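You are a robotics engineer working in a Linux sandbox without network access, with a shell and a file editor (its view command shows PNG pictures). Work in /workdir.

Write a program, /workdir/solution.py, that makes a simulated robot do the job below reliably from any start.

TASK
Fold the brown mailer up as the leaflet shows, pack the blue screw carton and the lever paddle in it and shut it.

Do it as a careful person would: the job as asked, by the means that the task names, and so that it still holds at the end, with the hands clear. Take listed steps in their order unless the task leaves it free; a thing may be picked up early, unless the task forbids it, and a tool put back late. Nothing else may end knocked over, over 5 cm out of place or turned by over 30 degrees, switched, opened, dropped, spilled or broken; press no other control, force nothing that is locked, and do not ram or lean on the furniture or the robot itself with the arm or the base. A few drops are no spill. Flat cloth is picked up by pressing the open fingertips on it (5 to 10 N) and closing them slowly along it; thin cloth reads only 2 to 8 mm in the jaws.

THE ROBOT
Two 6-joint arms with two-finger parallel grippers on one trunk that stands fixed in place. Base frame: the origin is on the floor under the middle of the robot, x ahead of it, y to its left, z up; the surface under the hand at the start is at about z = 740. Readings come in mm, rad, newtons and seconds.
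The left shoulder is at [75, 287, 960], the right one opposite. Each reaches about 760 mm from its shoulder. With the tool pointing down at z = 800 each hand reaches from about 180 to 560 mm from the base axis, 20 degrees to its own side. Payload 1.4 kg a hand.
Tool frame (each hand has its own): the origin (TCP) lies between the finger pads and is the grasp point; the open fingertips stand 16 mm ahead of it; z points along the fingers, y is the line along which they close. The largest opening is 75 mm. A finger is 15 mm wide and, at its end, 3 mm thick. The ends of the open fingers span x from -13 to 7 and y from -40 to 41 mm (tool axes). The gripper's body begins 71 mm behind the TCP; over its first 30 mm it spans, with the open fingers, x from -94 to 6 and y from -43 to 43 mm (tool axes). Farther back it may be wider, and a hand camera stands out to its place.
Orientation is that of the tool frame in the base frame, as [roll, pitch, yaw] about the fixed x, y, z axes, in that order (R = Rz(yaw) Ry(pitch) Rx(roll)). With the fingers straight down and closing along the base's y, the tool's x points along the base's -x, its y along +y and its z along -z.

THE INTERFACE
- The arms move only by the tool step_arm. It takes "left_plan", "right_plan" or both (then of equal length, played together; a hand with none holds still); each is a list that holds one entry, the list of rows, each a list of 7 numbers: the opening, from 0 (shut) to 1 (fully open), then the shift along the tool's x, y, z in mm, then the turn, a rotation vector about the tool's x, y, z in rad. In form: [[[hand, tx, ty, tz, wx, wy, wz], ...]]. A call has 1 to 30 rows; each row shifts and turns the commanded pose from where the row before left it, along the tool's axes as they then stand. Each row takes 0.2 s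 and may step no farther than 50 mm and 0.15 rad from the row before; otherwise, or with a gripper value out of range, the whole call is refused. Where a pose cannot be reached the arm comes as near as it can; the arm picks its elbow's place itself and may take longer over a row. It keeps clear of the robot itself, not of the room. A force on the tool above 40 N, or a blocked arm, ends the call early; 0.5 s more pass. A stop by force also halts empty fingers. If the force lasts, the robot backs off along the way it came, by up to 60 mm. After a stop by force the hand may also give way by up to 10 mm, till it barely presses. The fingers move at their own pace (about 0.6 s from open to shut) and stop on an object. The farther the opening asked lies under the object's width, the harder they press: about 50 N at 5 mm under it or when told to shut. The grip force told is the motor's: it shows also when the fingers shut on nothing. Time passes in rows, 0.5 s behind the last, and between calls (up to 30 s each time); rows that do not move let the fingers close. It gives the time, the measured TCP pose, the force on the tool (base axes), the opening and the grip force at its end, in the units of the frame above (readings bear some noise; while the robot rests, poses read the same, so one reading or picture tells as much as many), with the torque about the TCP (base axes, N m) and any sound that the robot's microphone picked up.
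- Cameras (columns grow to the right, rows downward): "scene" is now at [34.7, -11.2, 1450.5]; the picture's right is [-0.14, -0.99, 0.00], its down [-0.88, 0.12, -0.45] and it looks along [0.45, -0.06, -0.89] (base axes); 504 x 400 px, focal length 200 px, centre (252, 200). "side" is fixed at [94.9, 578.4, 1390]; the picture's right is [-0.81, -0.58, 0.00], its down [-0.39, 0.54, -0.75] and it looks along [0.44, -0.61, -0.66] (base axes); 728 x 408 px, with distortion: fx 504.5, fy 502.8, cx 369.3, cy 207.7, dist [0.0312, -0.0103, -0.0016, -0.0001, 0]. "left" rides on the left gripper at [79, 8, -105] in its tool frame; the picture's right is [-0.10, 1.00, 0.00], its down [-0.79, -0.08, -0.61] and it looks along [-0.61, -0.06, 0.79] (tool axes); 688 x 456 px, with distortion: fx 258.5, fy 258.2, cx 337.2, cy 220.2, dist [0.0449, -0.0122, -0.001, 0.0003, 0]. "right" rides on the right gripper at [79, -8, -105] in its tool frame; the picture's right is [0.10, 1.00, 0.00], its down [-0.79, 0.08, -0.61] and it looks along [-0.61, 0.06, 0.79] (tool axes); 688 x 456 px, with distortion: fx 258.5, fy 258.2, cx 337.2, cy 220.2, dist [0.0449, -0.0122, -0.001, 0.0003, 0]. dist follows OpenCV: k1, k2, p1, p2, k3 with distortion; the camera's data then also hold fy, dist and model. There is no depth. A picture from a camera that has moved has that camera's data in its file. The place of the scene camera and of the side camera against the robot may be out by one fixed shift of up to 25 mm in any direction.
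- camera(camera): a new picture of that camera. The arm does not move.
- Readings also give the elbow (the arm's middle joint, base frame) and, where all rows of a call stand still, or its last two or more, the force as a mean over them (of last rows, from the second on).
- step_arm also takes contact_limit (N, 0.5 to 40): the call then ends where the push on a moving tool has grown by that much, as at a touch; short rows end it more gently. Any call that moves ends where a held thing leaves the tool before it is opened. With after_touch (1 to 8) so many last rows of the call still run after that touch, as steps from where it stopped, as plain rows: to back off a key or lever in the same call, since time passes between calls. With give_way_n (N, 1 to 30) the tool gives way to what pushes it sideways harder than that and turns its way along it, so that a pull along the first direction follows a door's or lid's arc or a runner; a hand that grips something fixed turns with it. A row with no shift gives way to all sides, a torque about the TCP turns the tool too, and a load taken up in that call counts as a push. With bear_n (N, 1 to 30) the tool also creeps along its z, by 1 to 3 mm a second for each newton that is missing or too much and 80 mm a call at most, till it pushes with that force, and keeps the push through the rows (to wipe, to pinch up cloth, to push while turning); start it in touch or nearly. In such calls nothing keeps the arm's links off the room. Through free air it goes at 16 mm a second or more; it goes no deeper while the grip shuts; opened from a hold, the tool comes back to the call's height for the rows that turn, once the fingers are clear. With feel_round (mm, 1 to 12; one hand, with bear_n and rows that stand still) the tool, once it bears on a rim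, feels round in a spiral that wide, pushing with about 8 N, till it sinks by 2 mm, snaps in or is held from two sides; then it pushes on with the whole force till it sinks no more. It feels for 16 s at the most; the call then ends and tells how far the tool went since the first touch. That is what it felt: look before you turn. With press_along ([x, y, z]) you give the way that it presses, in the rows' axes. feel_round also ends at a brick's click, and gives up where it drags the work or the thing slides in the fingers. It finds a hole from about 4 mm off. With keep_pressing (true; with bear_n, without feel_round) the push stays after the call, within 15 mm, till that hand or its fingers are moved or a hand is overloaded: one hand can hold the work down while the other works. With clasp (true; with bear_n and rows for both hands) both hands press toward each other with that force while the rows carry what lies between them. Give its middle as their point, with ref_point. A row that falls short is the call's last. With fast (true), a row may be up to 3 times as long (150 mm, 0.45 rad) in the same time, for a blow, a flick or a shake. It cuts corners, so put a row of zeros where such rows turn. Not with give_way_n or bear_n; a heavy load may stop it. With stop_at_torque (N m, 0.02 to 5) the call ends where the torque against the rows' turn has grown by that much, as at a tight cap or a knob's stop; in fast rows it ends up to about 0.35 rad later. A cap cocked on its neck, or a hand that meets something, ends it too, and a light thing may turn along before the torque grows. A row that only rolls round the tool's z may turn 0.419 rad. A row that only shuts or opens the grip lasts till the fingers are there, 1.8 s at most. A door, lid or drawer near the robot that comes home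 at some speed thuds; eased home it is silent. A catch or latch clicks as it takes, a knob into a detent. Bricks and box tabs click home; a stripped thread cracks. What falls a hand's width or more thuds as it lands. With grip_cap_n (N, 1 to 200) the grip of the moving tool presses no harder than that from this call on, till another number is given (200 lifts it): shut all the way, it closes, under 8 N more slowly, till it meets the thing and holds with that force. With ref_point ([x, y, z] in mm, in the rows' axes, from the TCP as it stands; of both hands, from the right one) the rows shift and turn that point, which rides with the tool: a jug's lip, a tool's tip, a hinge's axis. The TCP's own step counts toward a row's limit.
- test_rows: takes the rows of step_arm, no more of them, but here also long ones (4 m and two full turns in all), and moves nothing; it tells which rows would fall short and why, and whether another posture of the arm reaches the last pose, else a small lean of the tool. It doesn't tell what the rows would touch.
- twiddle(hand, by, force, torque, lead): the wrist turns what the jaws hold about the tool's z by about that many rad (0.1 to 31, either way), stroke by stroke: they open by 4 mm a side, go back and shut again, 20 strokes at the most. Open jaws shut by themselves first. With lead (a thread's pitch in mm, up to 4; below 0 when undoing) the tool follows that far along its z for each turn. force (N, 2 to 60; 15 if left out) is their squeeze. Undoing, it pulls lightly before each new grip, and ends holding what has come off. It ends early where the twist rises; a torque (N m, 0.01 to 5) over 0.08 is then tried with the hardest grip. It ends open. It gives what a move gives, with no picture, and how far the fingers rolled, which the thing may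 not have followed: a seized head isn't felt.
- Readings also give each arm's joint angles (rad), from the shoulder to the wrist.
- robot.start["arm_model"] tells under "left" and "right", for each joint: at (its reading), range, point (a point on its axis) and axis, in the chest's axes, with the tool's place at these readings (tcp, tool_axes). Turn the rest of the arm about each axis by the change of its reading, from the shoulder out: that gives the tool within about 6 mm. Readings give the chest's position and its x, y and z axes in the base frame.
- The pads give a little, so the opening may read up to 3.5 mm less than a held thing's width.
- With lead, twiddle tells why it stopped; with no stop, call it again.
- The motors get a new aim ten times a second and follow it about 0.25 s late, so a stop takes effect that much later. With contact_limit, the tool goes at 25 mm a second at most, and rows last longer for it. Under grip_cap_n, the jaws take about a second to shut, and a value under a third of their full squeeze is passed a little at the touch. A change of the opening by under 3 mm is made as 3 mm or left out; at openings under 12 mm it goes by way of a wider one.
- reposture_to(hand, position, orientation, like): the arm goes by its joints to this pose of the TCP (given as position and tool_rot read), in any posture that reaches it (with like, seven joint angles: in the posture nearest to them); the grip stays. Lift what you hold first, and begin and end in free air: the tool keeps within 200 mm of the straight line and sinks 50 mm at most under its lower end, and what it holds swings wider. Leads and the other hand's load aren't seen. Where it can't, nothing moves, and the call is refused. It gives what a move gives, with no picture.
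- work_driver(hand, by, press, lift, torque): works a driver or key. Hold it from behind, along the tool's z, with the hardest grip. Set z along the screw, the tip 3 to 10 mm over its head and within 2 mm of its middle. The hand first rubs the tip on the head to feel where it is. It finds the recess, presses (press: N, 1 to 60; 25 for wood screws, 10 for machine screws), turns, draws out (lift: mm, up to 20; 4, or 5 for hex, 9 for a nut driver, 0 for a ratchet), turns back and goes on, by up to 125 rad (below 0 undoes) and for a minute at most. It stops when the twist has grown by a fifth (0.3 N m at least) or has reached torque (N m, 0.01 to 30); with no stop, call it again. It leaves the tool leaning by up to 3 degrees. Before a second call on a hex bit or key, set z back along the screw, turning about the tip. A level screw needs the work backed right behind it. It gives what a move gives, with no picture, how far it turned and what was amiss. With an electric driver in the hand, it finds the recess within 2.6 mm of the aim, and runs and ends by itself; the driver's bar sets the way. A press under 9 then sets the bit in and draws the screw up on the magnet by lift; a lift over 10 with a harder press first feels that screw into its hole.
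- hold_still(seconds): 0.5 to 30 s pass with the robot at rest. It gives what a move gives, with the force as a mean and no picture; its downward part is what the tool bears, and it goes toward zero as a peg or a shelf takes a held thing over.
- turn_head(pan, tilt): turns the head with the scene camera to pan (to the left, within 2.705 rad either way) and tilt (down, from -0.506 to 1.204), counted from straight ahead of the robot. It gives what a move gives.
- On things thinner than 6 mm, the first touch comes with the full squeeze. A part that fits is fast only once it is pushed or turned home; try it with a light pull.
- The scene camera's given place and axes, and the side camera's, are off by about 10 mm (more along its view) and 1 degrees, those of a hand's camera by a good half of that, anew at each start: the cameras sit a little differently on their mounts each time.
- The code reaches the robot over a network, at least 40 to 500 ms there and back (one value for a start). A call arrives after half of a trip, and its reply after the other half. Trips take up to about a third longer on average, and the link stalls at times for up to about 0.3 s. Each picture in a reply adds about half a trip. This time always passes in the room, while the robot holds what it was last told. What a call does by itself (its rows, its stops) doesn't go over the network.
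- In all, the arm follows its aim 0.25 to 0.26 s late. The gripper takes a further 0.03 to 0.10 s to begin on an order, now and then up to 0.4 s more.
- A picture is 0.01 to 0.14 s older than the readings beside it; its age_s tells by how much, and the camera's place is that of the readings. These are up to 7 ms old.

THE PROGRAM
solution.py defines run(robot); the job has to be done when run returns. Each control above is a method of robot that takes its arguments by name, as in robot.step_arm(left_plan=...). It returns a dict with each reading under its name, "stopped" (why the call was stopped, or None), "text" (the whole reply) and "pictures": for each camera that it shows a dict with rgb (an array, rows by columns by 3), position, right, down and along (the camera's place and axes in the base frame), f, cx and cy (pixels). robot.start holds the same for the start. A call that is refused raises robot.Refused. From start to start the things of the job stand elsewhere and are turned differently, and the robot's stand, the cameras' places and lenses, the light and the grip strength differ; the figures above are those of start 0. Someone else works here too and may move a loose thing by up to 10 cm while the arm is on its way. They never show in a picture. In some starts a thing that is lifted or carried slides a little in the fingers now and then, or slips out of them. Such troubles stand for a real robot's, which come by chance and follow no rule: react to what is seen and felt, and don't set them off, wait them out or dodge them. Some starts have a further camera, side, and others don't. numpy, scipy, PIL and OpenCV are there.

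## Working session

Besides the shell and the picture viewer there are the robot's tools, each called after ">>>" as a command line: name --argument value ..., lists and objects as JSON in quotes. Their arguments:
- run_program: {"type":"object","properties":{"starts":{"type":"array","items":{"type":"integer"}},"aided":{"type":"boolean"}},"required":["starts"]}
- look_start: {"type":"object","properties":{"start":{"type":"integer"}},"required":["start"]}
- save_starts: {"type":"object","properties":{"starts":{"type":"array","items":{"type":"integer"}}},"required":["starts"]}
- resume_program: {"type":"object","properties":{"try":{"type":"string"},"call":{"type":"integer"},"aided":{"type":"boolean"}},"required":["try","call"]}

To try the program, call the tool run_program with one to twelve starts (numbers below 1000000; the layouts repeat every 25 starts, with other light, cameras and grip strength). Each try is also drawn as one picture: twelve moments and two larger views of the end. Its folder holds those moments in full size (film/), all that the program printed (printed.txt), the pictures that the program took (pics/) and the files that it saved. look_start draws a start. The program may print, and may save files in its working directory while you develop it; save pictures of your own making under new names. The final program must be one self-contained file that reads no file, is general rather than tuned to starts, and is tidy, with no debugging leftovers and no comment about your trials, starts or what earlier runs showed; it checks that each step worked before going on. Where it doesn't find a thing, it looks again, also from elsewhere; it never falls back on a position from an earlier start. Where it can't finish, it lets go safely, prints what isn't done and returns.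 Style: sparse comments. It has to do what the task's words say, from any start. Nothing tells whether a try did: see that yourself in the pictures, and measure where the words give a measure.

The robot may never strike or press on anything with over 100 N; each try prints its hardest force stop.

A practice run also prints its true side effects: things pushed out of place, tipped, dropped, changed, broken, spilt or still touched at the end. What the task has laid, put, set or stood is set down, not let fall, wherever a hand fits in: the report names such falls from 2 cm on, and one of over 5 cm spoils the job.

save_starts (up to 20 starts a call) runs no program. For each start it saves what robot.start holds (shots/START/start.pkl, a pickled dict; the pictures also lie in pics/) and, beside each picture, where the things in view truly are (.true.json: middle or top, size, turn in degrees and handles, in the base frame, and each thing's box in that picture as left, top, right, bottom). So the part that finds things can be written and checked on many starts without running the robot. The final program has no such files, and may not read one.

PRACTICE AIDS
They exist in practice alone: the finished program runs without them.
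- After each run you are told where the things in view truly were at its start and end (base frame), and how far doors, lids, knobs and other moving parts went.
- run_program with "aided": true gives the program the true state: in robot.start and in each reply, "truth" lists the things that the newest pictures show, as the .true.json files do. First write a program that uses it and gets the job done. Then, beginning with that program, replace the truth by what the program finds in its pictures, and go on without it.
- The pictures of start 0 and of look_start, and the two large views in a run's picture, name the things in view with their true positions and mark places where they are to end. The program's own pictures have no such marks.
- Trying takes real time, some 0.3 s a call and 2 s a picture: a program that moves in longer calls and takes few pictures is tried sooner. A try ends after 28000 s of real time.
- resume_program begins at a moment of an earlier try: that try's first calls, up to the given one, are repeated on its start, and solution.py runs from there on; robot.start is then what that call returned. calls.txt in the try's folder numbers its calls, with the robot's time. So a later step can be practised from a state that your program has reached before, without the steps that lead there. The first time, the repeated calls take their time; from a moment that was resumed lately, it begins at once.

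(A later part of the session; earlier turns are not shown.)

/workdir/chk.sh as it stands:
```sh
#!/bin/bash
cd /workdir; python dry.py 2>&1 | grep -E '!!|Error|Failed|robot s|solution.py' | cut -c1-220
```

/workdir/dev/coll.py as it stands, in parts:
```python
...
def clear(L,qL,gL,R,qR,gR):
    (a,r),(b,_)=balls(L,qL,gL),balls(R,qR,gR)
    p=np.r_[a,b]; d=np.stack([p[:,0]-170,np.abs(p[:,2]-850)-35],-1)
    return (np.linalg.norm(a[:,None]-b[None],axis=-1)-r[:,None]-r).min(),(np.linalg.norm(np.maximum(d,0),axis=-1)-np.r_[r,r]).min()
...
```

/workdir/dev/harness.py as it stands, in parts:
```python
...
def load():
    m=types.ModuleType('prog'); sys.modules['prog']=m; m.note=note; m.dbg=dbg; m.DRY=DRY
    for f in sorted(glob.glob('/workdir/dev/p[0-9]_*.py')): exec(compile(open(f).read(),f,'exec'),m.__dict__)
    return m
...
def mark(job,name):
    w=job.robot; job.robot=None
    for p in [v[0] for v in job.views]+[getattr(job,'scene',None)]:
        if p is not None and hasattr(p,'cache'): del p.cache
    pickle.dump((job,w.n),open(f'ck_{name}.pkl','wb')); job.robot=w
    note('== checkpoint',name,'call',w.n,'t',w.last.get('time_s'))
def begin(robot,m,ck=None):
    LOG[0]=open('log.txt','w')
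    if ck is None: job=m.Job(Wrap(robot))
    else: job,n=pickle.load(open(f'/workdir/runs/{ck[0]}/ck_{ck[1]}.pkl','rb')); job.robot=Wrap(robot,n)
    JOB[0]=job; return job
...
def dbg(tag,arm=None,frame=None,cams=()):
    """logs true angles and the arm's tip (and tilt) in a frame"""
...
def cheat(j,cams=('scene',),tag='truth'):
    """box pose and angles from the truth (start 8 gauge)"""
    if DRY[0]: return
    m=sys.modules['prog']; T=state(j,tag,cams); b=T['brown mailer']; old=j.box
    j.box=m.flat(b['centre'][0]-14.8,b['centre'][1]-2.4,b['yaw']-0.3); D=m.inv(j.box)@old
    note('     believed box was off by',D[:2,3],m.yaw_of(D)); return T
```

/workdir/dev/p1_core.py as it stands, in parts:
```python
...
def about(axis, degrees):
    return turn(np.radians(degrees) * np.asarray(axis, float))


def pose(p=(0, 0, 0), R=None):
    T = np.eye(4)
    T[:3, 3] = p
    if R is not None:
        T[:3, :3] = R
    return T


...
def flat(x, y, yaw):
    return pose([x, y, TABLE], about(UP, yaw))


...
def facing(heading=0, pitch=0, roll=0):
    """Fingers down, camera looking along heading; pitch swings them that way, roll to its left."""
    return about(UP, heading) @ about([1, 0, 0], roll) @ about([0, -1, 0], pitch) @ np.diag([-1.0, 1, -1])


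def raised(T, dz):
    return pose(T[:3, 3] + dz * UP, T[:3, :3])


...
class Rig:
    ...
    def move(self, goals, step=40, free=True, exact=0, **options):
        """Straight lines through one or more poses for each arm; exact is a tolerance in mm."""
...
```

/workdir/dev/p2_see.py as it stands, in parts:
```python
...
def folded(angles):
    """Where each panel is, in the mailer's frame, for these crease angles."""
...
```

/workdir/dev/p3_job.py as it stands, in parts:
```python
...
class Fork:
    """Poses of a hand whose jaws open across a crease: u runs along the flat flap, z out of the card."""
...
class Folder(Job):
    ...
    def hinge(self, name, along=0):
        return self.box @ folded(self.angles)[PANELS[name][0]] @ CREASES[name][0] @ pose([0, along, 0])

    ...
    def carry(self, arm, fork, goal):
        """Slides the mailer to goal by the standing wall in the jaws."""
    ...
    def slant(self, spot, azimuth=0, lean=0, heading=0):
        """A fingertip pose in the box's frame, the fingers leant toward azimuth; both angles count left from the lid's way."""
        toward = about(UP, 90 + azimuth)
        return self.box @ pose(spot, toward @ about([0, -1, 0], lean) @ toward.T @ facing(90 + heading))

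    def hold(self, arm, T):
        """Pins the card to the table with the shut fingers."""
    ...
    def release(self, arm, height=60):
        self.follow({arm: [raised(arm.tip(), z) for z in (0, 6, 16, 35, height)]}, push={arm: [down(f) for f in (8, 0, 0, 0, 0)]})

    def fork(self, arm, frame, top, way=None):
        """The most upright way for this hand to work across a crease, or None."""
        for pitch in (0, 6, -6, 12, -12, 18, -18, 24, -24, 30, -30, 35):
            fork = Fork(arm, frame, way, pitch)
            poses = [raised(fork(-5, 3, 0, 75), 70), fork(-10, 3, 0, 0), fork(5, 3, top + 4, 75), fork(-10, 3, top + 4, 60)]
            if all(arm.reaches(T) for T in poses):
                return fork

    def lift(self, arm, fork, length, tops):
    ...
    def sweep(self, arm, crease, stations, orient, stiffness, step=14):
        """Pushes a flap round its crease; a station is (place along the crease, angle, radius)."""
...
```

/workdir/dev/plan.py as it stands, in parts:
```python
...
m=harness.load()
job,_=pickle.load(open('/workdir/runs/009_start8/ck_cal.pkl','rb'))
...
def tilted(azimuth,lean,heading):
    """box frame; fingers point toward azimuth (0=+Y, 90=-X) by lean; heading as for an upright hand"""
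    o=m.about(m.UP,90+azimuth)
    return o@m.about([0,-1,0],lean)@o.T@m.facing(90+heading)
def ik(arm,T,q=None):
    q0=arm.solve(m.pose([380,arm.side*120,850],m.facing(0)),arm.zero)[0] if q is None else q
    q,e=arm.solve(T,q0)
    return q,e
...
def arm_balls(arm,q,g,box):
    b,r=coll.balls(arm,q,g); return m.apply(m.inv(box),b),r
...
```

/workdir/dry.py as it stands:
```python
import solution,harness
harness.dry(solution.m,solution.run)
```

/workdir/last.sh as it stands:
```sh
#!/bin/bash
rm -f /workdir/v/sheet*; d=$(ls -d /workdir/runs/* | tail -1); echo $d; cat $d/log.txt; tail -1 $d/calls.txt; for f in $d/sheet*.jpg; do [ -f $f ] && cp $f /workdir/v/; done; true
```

View /workdir/v/sheet0.jpg

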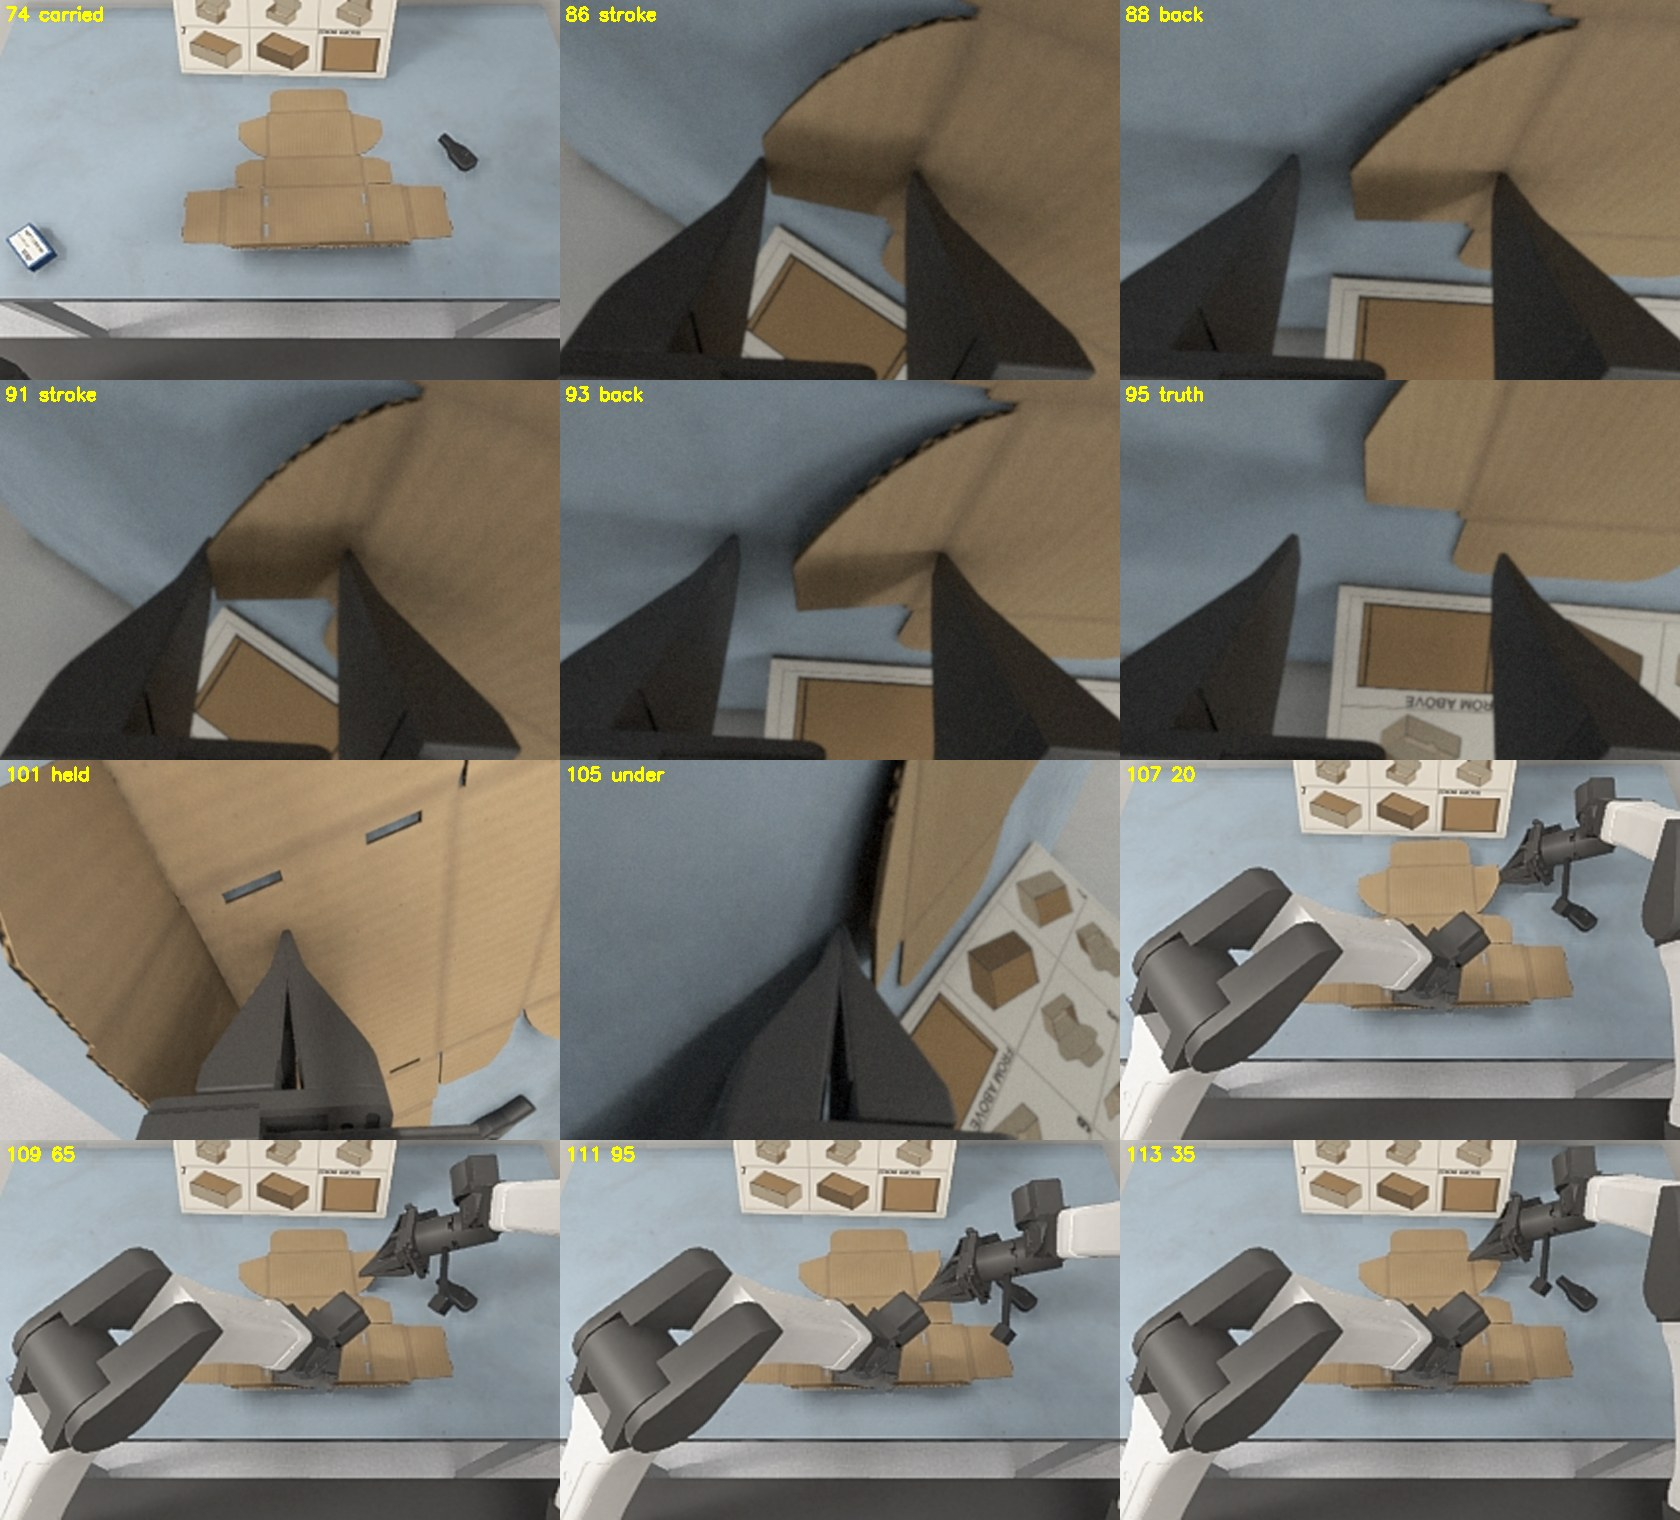

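```bash
cd /workdir
cat > /tmp/s5.py <<'E'
import sys; sys.path.insert(0,'/workdir/dev')
from plan import *
job.__class__=m.Folder
def grip(angles,yaw):
    P=m.folded(angles)['wing',1]@m.CREASES['wing',1][0]
    return P@m.pose([30,0,0],m.about([0,0,1],yaw)@m.facing(90,0,90))
for cx in (350,385):
  box=m.flat(cx,-50,-90)
  hq=ik(L,box@m.pose([-58,-22,4],tilted(-20,18,-100)))[0]
  for yaw in (0,-15,-30):
    q=None; print(cx,yaw)
    for b,l,w in ((0,0,35),(40,0,32),(80,0,20),(110,-10,15),(135,-30,15),(160,-50,15),(135,0,0),(160,0,-15)):
        T=grip({'back':b,'lid':l,('wing',1):w},yaw); q,e=ik(R,box@T,q); bb,r=arm_balls(R,q,0,box)
        print('  ',b,l,w,T[:3,3],T[:3,2],T[:3,0],round(e),np.round(np.degrees(q)),'table',round((bb[:,2]-r)[r>=8].min()),np.round(coll.clear(L,hq,0,R,q,0)))
E
python /tmp/s5.py
```

```text
350 0
   0 0 35 [106.9 187.   18.7] [-0.8  0.  -0.6] [-0. -1. -0.] 0 [-1. 81. 38. 62. 35. -1.] table 20 [155.  72.]
   40 0 32 [107.7 146.3  97.6] [-0.8  0.3 -0.4] [-0.  -0.8 -0.6] 0 [ -2.  37. 110.  -4.  31.  -3.] table 81 [169.  72.]
   80 0 20 [110.5  69.1 131.8] [-0.9  0.3 -0.1] [-0.  -0.2 -1. ] 0 [ -6.  31. 144. -72.  14.  -4.] table 43 [115.  72.]
   110 -10 15 [111.3  15.3 125.7] [-1.   0.3  0. ] [ 0.   0.2 -1. ] 190 [ -9.  44. 160. -85.   7.  10.] table 8 [71.  8.]
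   135 -30 15 [111.3 -13.9 108.7] [-1.   0.3  0.1] [ 0.   0.3 -1. ] 315 [-10.  51. 170. -85.   5.  22.] table 43 [ 81. -22.]
   160 -50 15 [111.3 -34.2  82.7] [-1.   0.2  0.1] [ 0.   0.3 -0.9] 423 [-13.  65. 172. -85.   5.  33.] table 31 [ 99. -34.]
   135 0 0 [112.3 -35.8  93.8] [-1.  0.  0.] [ 0.   0.7 -0.7] 337 [ -10.   49.  122.   85.    7. -115.] table 42 [85. 24.]
   160 0 -15 [111.3 -63.5  53.4] [-1.  -0.1 -0.2] [ 0.   0.9 -0.3] 312 [  -8.   29.  143.   49.   19. -115.] table 14 [92. 21.]
350 -15
   0 0 35 [106.9 187.   18.7] [-0.8  0.3 -0.6] [-0.2 -1.  -0.1] 0 [-1. 60. 83. 14. 37. 18.] table 20 [181.  72.]
   40 0 32 [107.7 146.3  97.6] [-0.8  0.5 -0.2] [-0.2 -0.7 -0.7] 0 [ -3.  39. 127. -51.  33.  21.] table 52 [158.  72.]
   80 0 20 [110.5  69.1 131.8] [-0.9  0.4  0.2] [-0.2 -0.1 -1. ] 279 [ -7.  54. 154. -85.  19.  46.] table 27 [71. 18.]
   110 -10 15 [111.3  15.3 125.7] [-0.9  0.2  0.3] [-0.2  0.2 -0.9] 403 [-9. 94. 83. 85. 17. 72.] table -152 [139.  72.]
   135 -30 15 [111.3 -13.9 108.7] [-0.9  0.2  0.3] [-0.2  0.3 -0.9] 333 [-11.  92.  95.  85.  18.  75.] table -139 [120.  72.]
   160 -50 15 [111.3 -34.2  82.7] [-0.9  0.1  0.3] [-0.2  0.4 -0.9] 282 [-11.  95.  99.  85.  19.  77.] table -146 [120.  72.]
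   135 0 0 [112.3 -35.8  93.8] [-1.  -0.2  0.2] [-0.3  0.7 -0.7] 141 [-11.  72. 104.  85.  24. 109.] table -53 [99. 72.]
   160 0 -15 [111.3 -63.5  53.4] [-0.9 -0.3 -0.1] [-0.2  0.9 -0.4] 46 [-10.  58. 118.  77.  30. 115.] table -2 [80. 48.]
350 -30
   0 0 35 [106.9 187.   18.7] [-0.7  0.5 -0.5] [-0.4 -0.9 -0.3] 0 [ -1.  52. 107. -24.  44.  35.] table 20 [148.  72.]
   40 0 32 [107.7 146.3  97.6] [-0.7  0.7 -0. ] [-0.4 -0.5 -0.8] 33 [ -2.  50. 135. -85.  41.  39.] table 19 [134.  72.]
   80 0 20 [110.5  69.1 131.8] [-0.8  0.4  0.4] [-0.5  0.  -0.9] 536 [ -6.  74. 172. -85.  31.  68.] table -32 [122. -34.]
   110 -10 15 [111.3  15.3 125.7] [-0.8  0.1  0.5] [-0.5  0.3 -0.8] 463 [-43. 103. 172. -85.   5.  -4.] table -3 [128. -34.]
   135 -30 15 [111.3 -13.9 108.7] [-0.8  0.1  0.5] [-0.5  0.3 -0.8] 437 [-37. 104. 172. -85.   5.  -9.] table -3 [137. -34.]
   160 -50 15 [111.3 -34.2  82.7] [-0.8  0.   0.5] [-0.5  0.4 -0.8] 416 [-32. 106. 167. -85.   5. -18.] table -29 [157. -34.]
   135 0 0 [112.3 -35.8  93.8] [-0.9 -0.4  0.4] [-0.5  0.6 -0.6] 380 [ -14.  111.   22.   85.    5. -115.] table -198 [211.  72.]
   160 0 -15 [111.3 -63.5  53.4] [-0.8 -0.5 -0. ] [-0.5  0.8 -0.4] 407 [  -9.  107.   27.   85.    5. -115.] table -184 [188.  72.]
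385 0
   0 0 35 [106.9 187.   18.7] [-0.8  0.  -0.6] [-0. -1. -0.] 22 [-1. 86. 28. 67. 35. -0.] table 21 [146. 105.]
   40 0 32 [107.7 146.3  97.6] [-0.8  0.3 -0.4] [-0.  -0.8 -0.6] 0 [-2. 43. 99.  0. 31. -2.] table 81 [168. 105.]
   80 0 20 [110.5  69.1 131.8] [-0.9  0.3 -0.1] [-0.  -0.2 -1. ] 0 [ -5.  35. 136. -67.  15.  -4.] table 43 [115. 105.]
   110 -10 15 [111.3  15.3 125.7] [-1.   0.3  0. ] [ 0.   0.2 -1. ] 150 [ -7.  45. 150. -85.   8.   8.] table -3 [74. 50.]
   135 -30 15 [111.3 -13.9 108.7] [-1.   0.3  0.1] [ 0.   0.3 -1. ] 256 [ -9.  51. 161. -85.   7.  15.] table 4 [81. -4.]
   160 -50 15 [111.3 -34.2  82.7] [-1.   0.2  0.1] [ 0.   0.3 -0.9] 371 [-10.  60. 168. -85.   6.  27.] table 29 [106. -34.]
   135 0 0 [112.3 -35.8  93.8] [-1.  0.  0.] [ 0.   0.7 -0.7] 319 [  -9.   54.  112.   85.    6. -115.] table 22 [83. 74.]
   160 0 -15 [111.3 -63.5  53.4] [-1.  -0.1 -0.2] [ 0.   0.9 -0.3] 304 [  -7.   33.  135.   51.   18. -115.] table 10 [98. 56.]
385 -15
   0 0 35 [106.9 187.   18.7] [-0.8  0.3 -0.6] [-0.2 -1.  -0.1] 0 [-1. 67. 68. 22. 37. 18.] table 20 [171. 105.]
   40 0 32 [107.7 146.3  97.6] [-0.8  0.5 -0.2] [-0.2 -0.7 -0.7] 0 [ -2.  43. 118. -46.  33.  21.] table 52 [158. 105.]
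   80 0 20 [110.5  69.1 131.8] [-0.9  0.4  0.2] [-0.2 -0.1 -1. ] 235 [ -6.  56. 142. -85.  19.  44.] table 14 [83. 71.]
   110 -10 15 [111.3  15.3 125.7] [-0.9  0.2  0.3] [-0.2  0.2 -0.9] 561 [ -9.  68. 172. -85.  17.  73.] table -2 [112. -34.]
   135 -30 15 [111.3 -13.9 108.7] [-0.9  0.2  0.3] [-0.2  0.3 -0.9] 416 [ -9. 100.  70.  85.  18.  71.] table -176 [158. 105.]
   160 -50 15 [111.3 -34.2  82.7] [-0.9  0.1  0.3] [-0.2  0.4 -0.9] 377 [-10. 102.  72.  85.  19.  73.] table -188 [164. 105.]
   135 0 0 [112.3 -35.8  93.8] [-1.  -0.2  0.2] [-0.3  0.7 -0.7] 188 [-10.  76.  90.  85.  23. 108.] table -61 [113. 105.]
   160 0 -15 [111.3 -63.5  53.4] [-0.9 -0.3 -0.1] [-0.2  0.9 -0.4] 49 [ -9.  60. 109.  83.  29. 115.] table -2 [80. 83.]
385 -30
   0 0 35 [106.9 187.   18.7] [-0.7  0.5 -0.5] [-0.4 -0.9 -0.3] 0 [ -1.  57.  95. -17.  44.  35.] table 20 [148. 105.]
   40 0 32 [107.7 146.3  97.6] [-0.7  0.7 -0. ] [-0.4 -0.5 -0.8] 0 [ -2.  52. 126. -85.  41.  39.] table 24 [138. 105.]
   80 0 20 [110.5  69.1 131.8] [-0.8  0.4  0.4] [-0.5  0.  -0.9] 491 [ -5.  64. 172. -85.  32.  62.] table -8 [121. -34.]
   110 -10 15 [111.3  15.3 125.7] [-0.8  0.1  0.5] [-0.5  0.3 -0.8] 601 [-6. 98. 28. 81. 34. 79.] table -80 [168. 105.]
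   135 -30 15 [111.3 -13.9 108.7] [-0.8  0.1  0.5] [-0.5  0.3 -0.8] 570 [ -7. 103.  28.  85.  28.  79.] table -109 [177. 105.]
   160 -50 15 [111.3 -34.2  82.7] [-0.8  0.   0.5] [-0.5  0.4 -0.8] 556 [ -8. 104.  28.  85.  30.  78.] table -112 [180. 105.]
   135 0 0 [112.3 -35.8  93.8] [-0.9 -0.4  0.4] [-0.5  0.6 -0.6] 445 [ -8.  99.   8.  85.  34. 102.] table -12 [176. 105.]
   160 0 -15 [111.3 -63.5  53.4] [-0.8 -0.5 -0. ] [-0.5  0.8 -0.4] 346 [ -6. 115.   5.  85.  41. 115.] table -135 [181. 105.]
```

```bash
cd /workdir; cat > solution.py <<'E'
import sys; sys.path.insert(0,'/workdir/dev')
from harness import *
m=load(); globals().update({k:v for k,v in m.__dict__.items() if k[0]!='_'})
@guard
def run(robot):
    j=begin(robot,m,('036_start8','under')); L,R=j.left,j.right
    T=j.slant([88,180,4],75,55,-15); O=T[:3,:3]; B=j.hinge('back'); K=0.7
    j.move({R:T},step=8,free=False); dbg('deep',R,None,('right',))
    j.sweep(R,B,[(-88,1.5,124),(-88,25,124)],O,K); dbg('25',R,B,('scene',))
    j.sweep(R,B,[(-88,25,124),(-88,50,124)],O,K); dbg('50',R,B,('scene',))
    j.sweep(R,B,[(-88,50,124),(-88,80,122)],O,K); dbg('80',R,B,('scene',))
    j.sweep(R,B,[(-88,80,122),(-95,8,115)],O,K); dbg('rest',R,B,('scene',))
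    mark(j,'rest')
    j.sweep(R,B,[(-95,8,115),(-55,12,110),(-55,60,110)],O,K); dbg('60',R,B,('scene',))
    j.sweep(R,B,[(-55,60,110),(-55,95,90)],O,K); dbg('95',R,B,('scene',))
    j.sweep(R,B,[(-55,95,90),(-55,115,52)],O,K); dbg('115',R,B,('scene',))
    j.sweep(R,B,[(-55,115,52),(-55,140,48)],O,K); dbg('140',R,B,('scene',))
    j.sweep(R,B,[(-55,140,48),(-55,160,48)],O,K); dbg('160',R,B,('scene',))
    j.sweep(R,B,[(-55,160,48),(-55,60,50)],O,K); dbg('rel',R,B,('scene','right'))
E
./chk.sh
```

```text
 robot s 22.400000000000002
```

>>> resume_program --try "036_start8" --call 105 --aided true

```text
start 8: the program ran to its end; ended at 217 s after 23 calls; force stops 0; side effects: spares is still touched; picture: runs/037_start8/film.png
truly, at the start (base frame, mm): brown mailer middle [426.0, -13.0, 741.0], turned -79.0 degrees; blue screw carton middle [332.0, 430.0, 750.0], turned -137.0 degrees; brown mailer inside top [430.0, -12.0, 743.0], turned -79.0 degrees; lever paddle middle [528.0, -310.0, 748.0], turned -148.0 degrees; brown mailer left inner wall middle [388.0, 180.0, 741.0], turned to 0.0 degrees (shut 90.0, open 0.0); brown mailer right front ear middle [361.0, -143.0, 741.0], turned to -0.0 degrees (shut 90.0, open 0.0); brown mailer left wall top middle [395.0, 146.0, 741.0], turned to 0.0 degrees (shut 90.0, open 0.0); brown mailer left outer wall middle [402.0, 111.0, 741.0], turned to -0.0 degrees (shut 90.0, open 0.0); brown mailer front wall middle [339.0, -30.0, 741.0], turned to 0.0 degrees (shut 90.0, open 0.0); brown mailer left front ear middle [318.0, 83.0, 741.0], turned to -0.0 degrees (shut 90.0, open 0.0); brown mailer right outer wall middle [450.0, -137.0, 741.0], turned to -0.0 degrees (shut 90.0, open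 0.0); brown mailer right wall top middle [456.0, -172.0, 741.0], turned to 0.0 degrees (shut 90.0, open 0.0); brown mailer left back ear middle [490.0, 116.0, 741.0], turned to 0.0 degrees (shut 90.0, open 0.0); brown mailer right inner wall middle [463.0, -207.0, 741.0], turned to 0.0 degrees (shut 90.0, open 0.0); brown mailer right back ear middle [534.0, -109.0, 741.0], turned to 0.0 degrees (shut 90.0, open 0.0); brown mailer back wall middle [513.0, 4.0, 741.0], turned to -0.0 degrees (shut 90.0, open 0.0)
truly, at the end (base frame, mm): brown mailer middle [402.0, -46.0, 741.0], turned -87.0 degrees; blue screw carton middle [332.0, 430.0, 750.0], turned -137.0 degrees; brown mailer inside top [406.0, -46.0, 743.0], turned -87.0 degrees; lever paddle middle [525.0, -308.0, 748.0], turned -142.0 degrees; brown mailer right back ear middle [495.0, -157.0, 742.0], turned to 0.2 degrees (shut 90.0, open 0.0); brown mailer left front ear middle [325.0, 65.0, 769.0], turned to 0.0 degrees (shut 90.0, open 0.0); brown mailer front wall middle [330.0, -50.0, 770.0], turned to 62.2 degrees (shut 90.0, open 0.0); brown mailer left outer wall middle [396.0, 80.0, 742.0], turned to 0.0 degrees (shut 90.0, open 0.0); brown mailer back wall middle [491.0, -42.0, 742.0], turned to 0.1 degrees (shut 90.0, open 0.0); brown mailer left wall top middle [394.0, 116.0, 742.0], turned to -0.0 degrees (shut 90.0, open 0.0); brown mailer right outer wall middle [408.0, -172.0, 741.0], turned to -0.0 degrees (shut 90.0, open 0.0); brown mailer right lid wing middle [584.0, -141.0, 750.0], turned to 21.2 degrees (shut 90.0, open 0.0); brown mailer left back ear middle [484.0, 73.0, 742.0], turned to 0.9 degrees (shut 90.0, open 0.0); brown mailer right wall top middle [410.0, -208.0,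 742.0], turned to 0.0 degrees (shut 90.0, open 0.0); brown mailer lid middle [578.0, -37.0, 742.0], turned to -0.2 degrees (shut 90.0, open 0.0); brown mailer left inner wall middle [392.0, 151.0, 742.0], turned to -0.0 degrees (shut 90.0, open 0.0)
truly, parts that move: brown mailer left inner wall turns from 90 (shut) to 0 (open) degrees: 0 at the start, 0 to 0 on the way, -0 at the end; brown mailer right front ear turns from 90 (shut) to 0 (open) degrees: -0 at the start, -0 to -0 on the way, 0 at the end; brown mailer left wall top turns from 90 (shut) to 0 (open) degrees: 0 at the start, 0 to 0 on the way, -0 at the end; brown mailer left outer wall turns from 90 (shut) to 0 (open) degrees: -0 at the start, -0 to 0.9 on the way, 0 at the end; brown mailer front wall turns from 90 (shut) to 0 (open) degrees: 0 at the start, 0 to 90.8 on the way, 62.2 at the end; brown mailer left front ear turns from 90 (shut) to 0 (open) degrees: -0 at the start, -0 to -0 on the way, 0 at the end; brown mailer right outer wall turns from 90 (shut) to 0 (open) degrees: -0 at the start, -0 to 0.1 on the way, -0 at the end; brown mailer right wall top turns from 90 (shut) to 0 (open) degrees: 0 at the start, 0 to 0 on the way, 0 at the end
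```

```bash
cd /workdir; ./last.sh
```

```text
/workdir/runs/037_start8
#107 deep | box [402.0, -46.0, 741.0] -87.0 0 | front=62 Rwing=24
     tip [107.3 192.2   5.8] goal [ 88. 180.   4.] rot err [ 1.8 -1.2 -2. ] F [-12.  -36.5   8.2] open 0.0 grip 37.1
#109 25 | box [402.0, -46.0, 741.0] -87.0 0 | back=10 front=62 lid=4 Rwing=48
     tip [115.  -95.2  43.9] goal [112.4 -88.   52.4] rot err [-0.9  0.3 -0.9] F [-33.7   6.1   9.8] open 0.0 grip 37.8
#111 50 | box [402.0, -46.0, 741.0] -87.0 0 | front=62 Rwing=29
     tip [ 78.  -89.4  94.3] goal [ 79.7 -88.   95. ] rot err [ 0.7  0.6 -0. ] F [-21.9   5.8   4.1] open 0.0 grip 37.1
#113 80 | box [402.0, -46.0, 741.0] -87.0 0 | front=62 Rwing=29
     tip [ 20.3 -89.9 117.6] goal [ 21.2 -88.  120.1] rot err [ 0.2  0.4 -0.2] F [-16.7   5.8   3.9] open 0.0 grip 37.8
#115 rest | box [402.0, -46.0, 741.0] -87.0 0 | front=62 Rwing=24
     tip [119.  -94.4  17.7] goal [113.9 -95.   16. ] rot err [-0.2 -1.2  0.3] F [10.  -1.5 -5.1] open 0.0 grip 37.8
== checkpoint rest call 115 t 200.1
#117 60 | box [402.0, -46.0, 741.0] -87.0 0 | front=62 Rwing=21
     tip [ 52.6 -54.9  92.4] goal [ 55.  -55.   95.3] rot err [ 0.2  0.8 -0.2] F [-15.6   2.4   5.2] open 0.0 grip 37.7
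#119 95 | box [402.0, -46.0, 741.0] -87.0 0 | front=62
     tip [-14.8 -54.7  83.8] goal [ -7.8 -55.   89.7] rot err [-0.3  1.4  0.1] F [-11.2   2.1   6.2] open 0.0 grip 37.6
#121 115 | box [402.0, -46.0, 741.0] -87.0 0 | front=62
     tip [-29.2 -55.3  38.8] goal [-22.  -55.   47.1] rot err [-0.1  1.7 -0.2] F [-2.   2.1 -2.9] open 0.0 grip 37.6
#123 140 | box [402.0, -46.0, 741.0] -87.0 0 | front=62
     tip [-44.9 -56.9  23. ] goal [-36.8 -55.   30.9] rot err [-0.4  1.4 -0.3] F [ 0.6  2.5 -4.5] open 0.0 grip 37.7
#125 160 | box [402.0, -46.0, 741.0] -87.0 0 | front=62
     tip [-50.1 -57.   10.1] goal [-45.1 -55.   16.4] rot err [-0.9  1.  -0.3] F [-2.8  2.8 -6.1] open 0.0 grip 37.4
#128 rel | box [402.0, -46.0, 741.0] -87.0 0 | front=62 Rwing=21
     tip [ 27.3 -54.1  45.6] goal [ 25.  -55.   43.3] rot err [ 0.3 -0.6  0.1] F [17.9 -2.9 -5. ] open 0.0 grip 37.0
== checkpoint end call 128 t 215.4
real s 59.9 {'step_arm': array([11., 47., 29.]), 'camera': array([12., 13.,  0.])}
128 216.2 s camera
```

```bash
cd /workdir; python - <<'E'
import cv2,glob
fs=sorted(glob.glob('runs/037_start8/pics/*_right.png')); print(fs)
a=cv2.imread(fs[0]); b=cv2.imread(fs[-2] if len(fs)>2 else fs[-1])
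s=cv2.imread('v/sheet0.jpg')
cv2.imwrite('v/a.jpg',s[:380])
E
```

```text
['runs/037_start8/pics/135_right.png', 'runs/037_start8/pics/137_right.png', 'runs/037_start8/pics/158_right.png']
```

View /workdir/v/a.jpg

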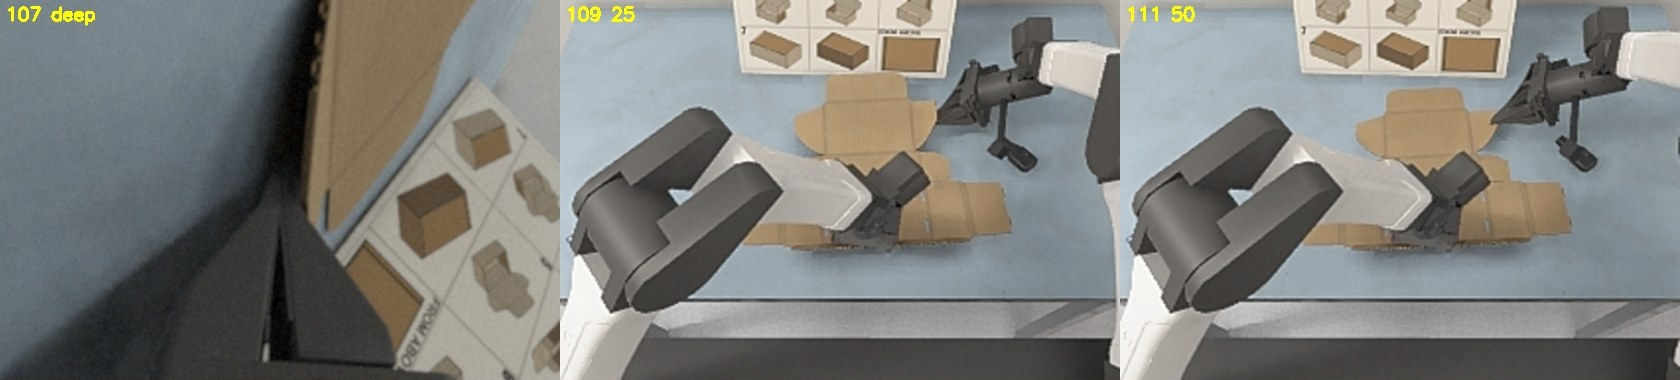

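```bash
cd /workdir
cat > solution.py <<'E'
import sys; sys.path.insert(0,'/workdir/dev')
from harness import *
m=load(); globals().update({k:v for k,v in m.__dict__.items() if k[0]!='_'})
@guard
def run(robot):
    j=begin(robot,m,('033_start8','pinched')); L,R=j.left,j.right
    j.carry(L,Fork(L,j.hinge('front',-28),pitch=25),flat(370,-80,-5)); cheat(j,('left',),tag='carried')
    j.lift(L,j.fork(L,j.hinge('tuck',-20),38),58.4,(35,38)); j.release(L,50)
    cheat(j,('left',)); mark(j,'tuck')
    j.hold(R,j.slant([200,-30,4],-20,30,-5)); dbg('held',R,None,('right',))
    T=j.slant([20,305,6],180,55,-90); O=T[:3,:3]; B=j.hinge('back'); K=0.6
    j.move({L:[raised(L.goal,0),raised(T,40),T]},step=15,free=False,grips={L:[0]})
    j.move({L:j.slant([20,273,5],180,55,-90)},step=8,free=False); dbg('under',L,B,('left',))
    mark(j,'under')
    S=[(-20,a,r) for a,r in ((1,216),(8,207),(20,199),(32,188),(45,170),(58,145),(68,110),(75,75),(82,54),(100,50),(130,50),(150,50),(168,50))]
    for a,b in ((0,3),(2,5),(4,7),(6,10),(9,11),(10,13)):
        j.sweep(L,B,S[a:b],O,K); dbg(str(S[b-1][1]),L,B,('scene',))
    j.sweep(L,B,[S[-1],(-20,50,55)],O,K); dbg('rel',L,B,('scene','right'))
E
./chk.sh;  grep -E '^(lift|hold)' /tmp/dry/log.txt
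```

```text
 robot s 63.2
lift 0 28
hold 15.2
```

>>> resume_program --try "033_start8" --call 69 --aided true

```text
start 8: the program ran to its end; ended at 198 s after 46 calls; force stops 0; side effects: spares right inner is still touched; spares right dust is still touched; picture: runs/038_start8/film.png
truly, at the start (base frame, mm): brown mailer middle [426.0, -13.0, 741.0], turned -79.0 degrees; blue screw carton middle [332.0, 430.0, 750.0], turned -137.0 degrees; brown mailer inside top [430.0, -12.0, 743.0], turned -79.0 degrees; lever paddle middle [528.0, -310.0, 748.0], turned -148.0 degrees; brown mailer left inner wall middle [388.0, 180.0, 741.0], turned to 0.0 degrees (shut 90.0, open 0.0); brown mailer right front ear middle [361.0, -143.0, 741.0], turned to -0.0 degrees (shut 90.0, open 0.0); brown mailer left wall top middle [395.0, 146.0, 741.0], turned to 0.0 degrees (shut 90.0, open 0.0); brown mailer left outer wall middle [402.0, 111.0, 741.0], turned to -0.0 degrees (shut 90.0, open 0.0); brown mailer front wall middle [339.0, -30.0, 741.0], turned to 0.0 degrees (shut 90.0, open 0.0); brown mailer left front ear middle [318.0, 83.0, 741.0], turned to -0.0 degrees (shut 90.0, open 0.0); brown mailer right outer wall middle [450.0, -137.0, 741.0], turned to -0.0 degrees (shut 90.0, open 0.0); brown mailer right wall top middle [456.0, -172.0, 741.0], turned to 0.0 degrees (shut 90.0, open 0.0); brown mailer left back ear middle [490.0, 116.0, 741.0], turned to 0.0 degrees (shut 90.0, open 0.0); brown mailer right inner wall middle [463.0, -207.0, 741.0], turned to 0.0 degrees (shut 90.0, open 0.0); brown mailer right back ear middle [534.0, -109.0, 741.0], turned to 0.0 degrees (shut 90.0, open 0.0); brown mailer back wall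 middle [513.0, 4.0, 741.0], turned to -0.0 degrees (shut 90.0, open 0.0)
truly, at the end (base frame, mm): brown mailer middle [406.0, -177.0, 742.0], turned 19.0 degrees; blue screw carton middle [332.0, 430.0, 750.0], turned -137.0 degrees; brown mailer inside top [405.0, -174.0, 744.0], turned 19.0 degrees; lever paddle middle [528.0, -310.0, 748.0], turned -148.0 degrees; brown mailer right lid wing middle [453.0, 11.0, 795.0], turned to 3.2 degrees (shut 90.0, open 0.0); brown mailer right inner wall middle [593.0, -113.0, 741.0], turned to 0.9 degrees (shut 90.0, open 0.0); brown mailer right wall top middle [559.0, -125.0, 742.0], turned to 0.6 degrees (shut 90.0, open 0.0); brown mailer right outer wall middle [525.0, -136.0, 742.0], turned to -2.0 degrees (shut 90.0, open 0.0); brown mailer right front ear middle [538.0, -207.0, 771.0], turned to 1.0 degrees (shut 90.0, open 0.0); brown mailer lid middle [352.0, -23.0, 793.0], turned to 19.6 degrees (shut 90.0, open 0.0); brown mailer tuck flap middle [334.0, 30.0, 851.0], turned to 30.0 degrees (shut 90.0, open 0.0); brown mailer right back ear middle [487.0, -58.0, 753.0], turned to 1.0 degrees (shut 90.0, open 0.0); brown mailer back wall middle [377.0, -94.0, 752.0], turned to 16.3 degrees (shut 90.0, open 0.0); brown mailer front wall middle [429.0, -246.0, 771.0], turned to 61.3 degrees (shut 90.0, open 0.0); brown mailer left lid wing middle [252.0, -58.0, 792.0], turned to 1.3 degrees (shut 90.0, open 0.0); brown mailer left back ear middle [269.0, -133.0, 751.0], turned to 1.1 degrees (shut 90.0, open 0.0)
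truly, parts that move: brown mailer left inner wall turns from 90 (shut) to 0 (open) degrees: 0 at the start, 0 to 0.1 on the way, 0.1 at the end; brown mailer right front ear turns from 90 (shut) to 0 (open) degrees: -0 at the start, -0 to 1 on the way, 1 at the end; brown mailer left wall top turns from 90 (shut) to 0 (open) degrees: 0 at the start, 0 to 0.3 on the way, 0.3 at the end; brown mailer left outer wall turns from 90 (shut) to 0 (open) degrees: -0 at the start, -0 to 2 on the way, 0.5 at the end; brown mailer front wall turns from 90 (shut) to 0 (open) degrees: 0 at the start, 0 to 90.8 on the way, 61.3 at the end; brown mailer left front ear turns from 90 (shut) to 0 (open) degrees: -0 at the start, -0 to -0 on the way, 0 at the end; brown mailer right outer wall turns from 90 (shut) to 0 (open) degrees: -0 at the start, -2 to 2.4 on the way, -2 at the end; brown mailer right wall top turns from 90 (shut) to 0 (open) degrees: 0 at the start, -0.3 to 0.6 on the way, 0.6 at the end
```

```bash
cd /workdir; ./last.sh
```

```text
/workdir/runs/038_start8
#73 carried | box [393.0, -74.0, 741.0] -5.0 0 | front=62
     believed box was off by [-4.9 -5. ] 0.1
lift 0 28
#76 hover | box [393.0, -74.0, 741.0] -5.0 0 | 
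     tip [30.4  0.7  5.4] goal [29.5 -0.   6. ] rot err [ 0.3  0.1 -0.1] F [ 1.9 19.6  4.1] open 75.0 grip 0.0
#77 landed | box [393.0, -74.0, 741.0] -5.0 0 | 
     tip [30.5  0.8 -0.3] goal [29.5 -0.  -0. ] rot err [ 0.1 -0.5 -0.4] F [ -0.2   2.4 -20.3] open 74.9 grip 0.0
#78 loaded | box [393.0, -74.0, 742.0] -5.0 0 | 
     tip [31.4  0.1 -1.3] goal [30.5  0.8 -0.3] rot err [-0.2 -0.3  0. ] F [ -2.5   2.  -30.3] open 74.9 grip 0.0
#79 loaded | box [393.0, -74.0, 742.0] -5.0 0 | 
     tip [31.6  0.5 -2. ] goal [31.4  0.1 -1.3] rot err [ 0.1 -0.1  0. ] F [ -2.8   2.2 -30.4] open 74.9 grip 0.0
#80 squeezed | box [394.0, -73.0, 742.0] -5.0 0 | 
     tip [32.  -0.3  0.4] goal [32.2  0.   0.1] rot err [0.8 0.1 0.2] F [ -5.9  -0.2 -30.1] open 65.0 grip 14.8
#82 stroke | box [394.0, -73.0, 742.0] -5.0 0 | tuck flap=42
     tip [23.2 -0.3 19.4] goal [26.6  0.  20.1] rot err [-0.   1.1  0.6] F [-16.4 -17.7 -30.1] open 61.9 grip 8.1
#84 back | box [394.0, -73.0, 742.0] -5.0 0 | tuck flap=18
     tip [39.7 -0.8  2.2] goal [37.5 -0.  -0. ] rot err [-0.9 -0.6  0. ] F [  1.6   2.5 -21. ] open 74.9 grip 0.1
#85 squeezed | box [394.0, -72.0, 742.0] -5.0 0 | tuck flap=18
     tip [31.6  0.   0.9] goal [32.2  0.   0.1] rot err [0.2 0.3 0.1] F [ -8.5 -15.1 -30.1] open 61.6 grip 10.1
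#87 stroke | box [394.0, -72.0, 742.0] -5.0 0 | tuck flap=64
     tip [21.4 -0.4 19.1] goal [24.3  0.  20.5] rot err [-0.2  0.7  0.5] F [-15.4 -15.5 -29.8] open 55.9 grip 7.7
#89 back | box [394.0, -72.0, 742.0] -5.0 0 | tuck flap=30
     tip [41.4 -0.9  2.3] goal [37.5 -0.  -0. ] rot err [-0.6 -0.9  0.1] F [  2.1   8.3 -20.8] open 74.8 grip 0.2
#91 truth | box [394.0, -72.0, 742.0] -5.0 0 | tuck flap=30
     believed box was off by [-0.8 -2.1] 0.0
== checkpoint tuck call 91 t 160.5
hold 14.9
#97 held | box [394.0, -72.0, 742.0] -5.0 0 | front=62 tuck flap=30
     tip [195.6 -29.5  -0.4] goal [194.8 -29.4  -1. ] rot err [ 0.  -0.1 -0.1] F [ -3.6  -1.1 -17.5] open 0.0 grip 38.6
#100 under | box [394.0, -72.0, 742.0] -5.0 0 | front=62 tuck flap=30
     tip [218.3 -18.9   4.8] goal [216.5 -20.    3.5] rot err [0.4 0.2 0.5] F [-9.4 12.   5.8] open 0.0 grip 38.2
== checkpoint under call 100 t 177.7
#102 20 | box [394.0, -72.0, 742.0] -5.0 0 | back=8 front=62 lid=7 tuck flap=37
     tip [189.1 -20.6  64. ] goal [187.  -20.   68.1] rot err [ 0.2 -0.6  0.1] F [-8.8 19.6  7.1] open 0.0 grip 37.7
#104 45 | box [391.0, -84.0, 742.0] -2.0 0 | back=30 front=62 lid=14 tuck flap=34
     tip [126.7 -20.3 117.3] goal [120.2 -20.  120.2] rot err [ 0.9 -0.9  0.5] F [-12.1  28.2   1.8] open 0.0 grip 37.3
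#106 68 | box [403.0, -156.0, 742.0] 13.0 0 | back=24 front=61 lid=30 tuck flap=30
     tip [ 41.    0.6 114.9] goal [ 41.2 -20.  102. ] rot err [ 6.8  1.3 -0.3] F [ -7.2   3.7 -11. ] open 0.0 grip 38.8
#108 100 | box [403.0, -157.0, 742.0] 14.0 0 | back=27 front=61 lid=34 Rwing=10 tuck flap=30
     tip [ -1.6 -21.6  51.8] goal [ -8.7 -20.   49.2] rot err [ 0.9 -0.3  0.7] F [ -8.9 -10.9  -7.3] open 0.0 grip 38.0
#110 130 | box [405.0, -171.0, 742.0] 17.0 0 | back=30 front=61 lid=36 Rwing=11 tuck flap=30
     tip [-26.6 -20.5  34. ] goal [-32.1 -20.   38.3] rot err [ 1.2 -1.1  0.7] F [-6.5 -5.2 -5.4] open 0.0 grip 38.6
#112 168 | box [406.0, -177.0, 742.0] 19.0 0 | back=29 front=61 lid=32 Rwing=11 tuck flap=30
     tip [-38.6 -24.5   3.5] goal [-48.9 -20.   10.4] rot err [ 0.9 -1.4  1.7] F [ -8.5 -10.   -6.5] open 0.0 grip 38.1
#115 rel | box [406.0, -177.0, 742.0] 19.0 1 | back=16 front=61 lid=20 Rwing=3 Router=-2 tuck flap=30
     tip [ 37.1 -21.   40.3] goal [ 35.4 -20.   42.1] rot err [-0.2 -0.2  0.2] F [ 1.8  1.  -3.3] open 0.0 grip 38.2
== checkpoint end call 115 t 196.5
real s 129.8 {'step_arm': array([ 30., 113.,  75.]), 'camera': array([16., 17.,  0.])}
115 197.3 s camera
```

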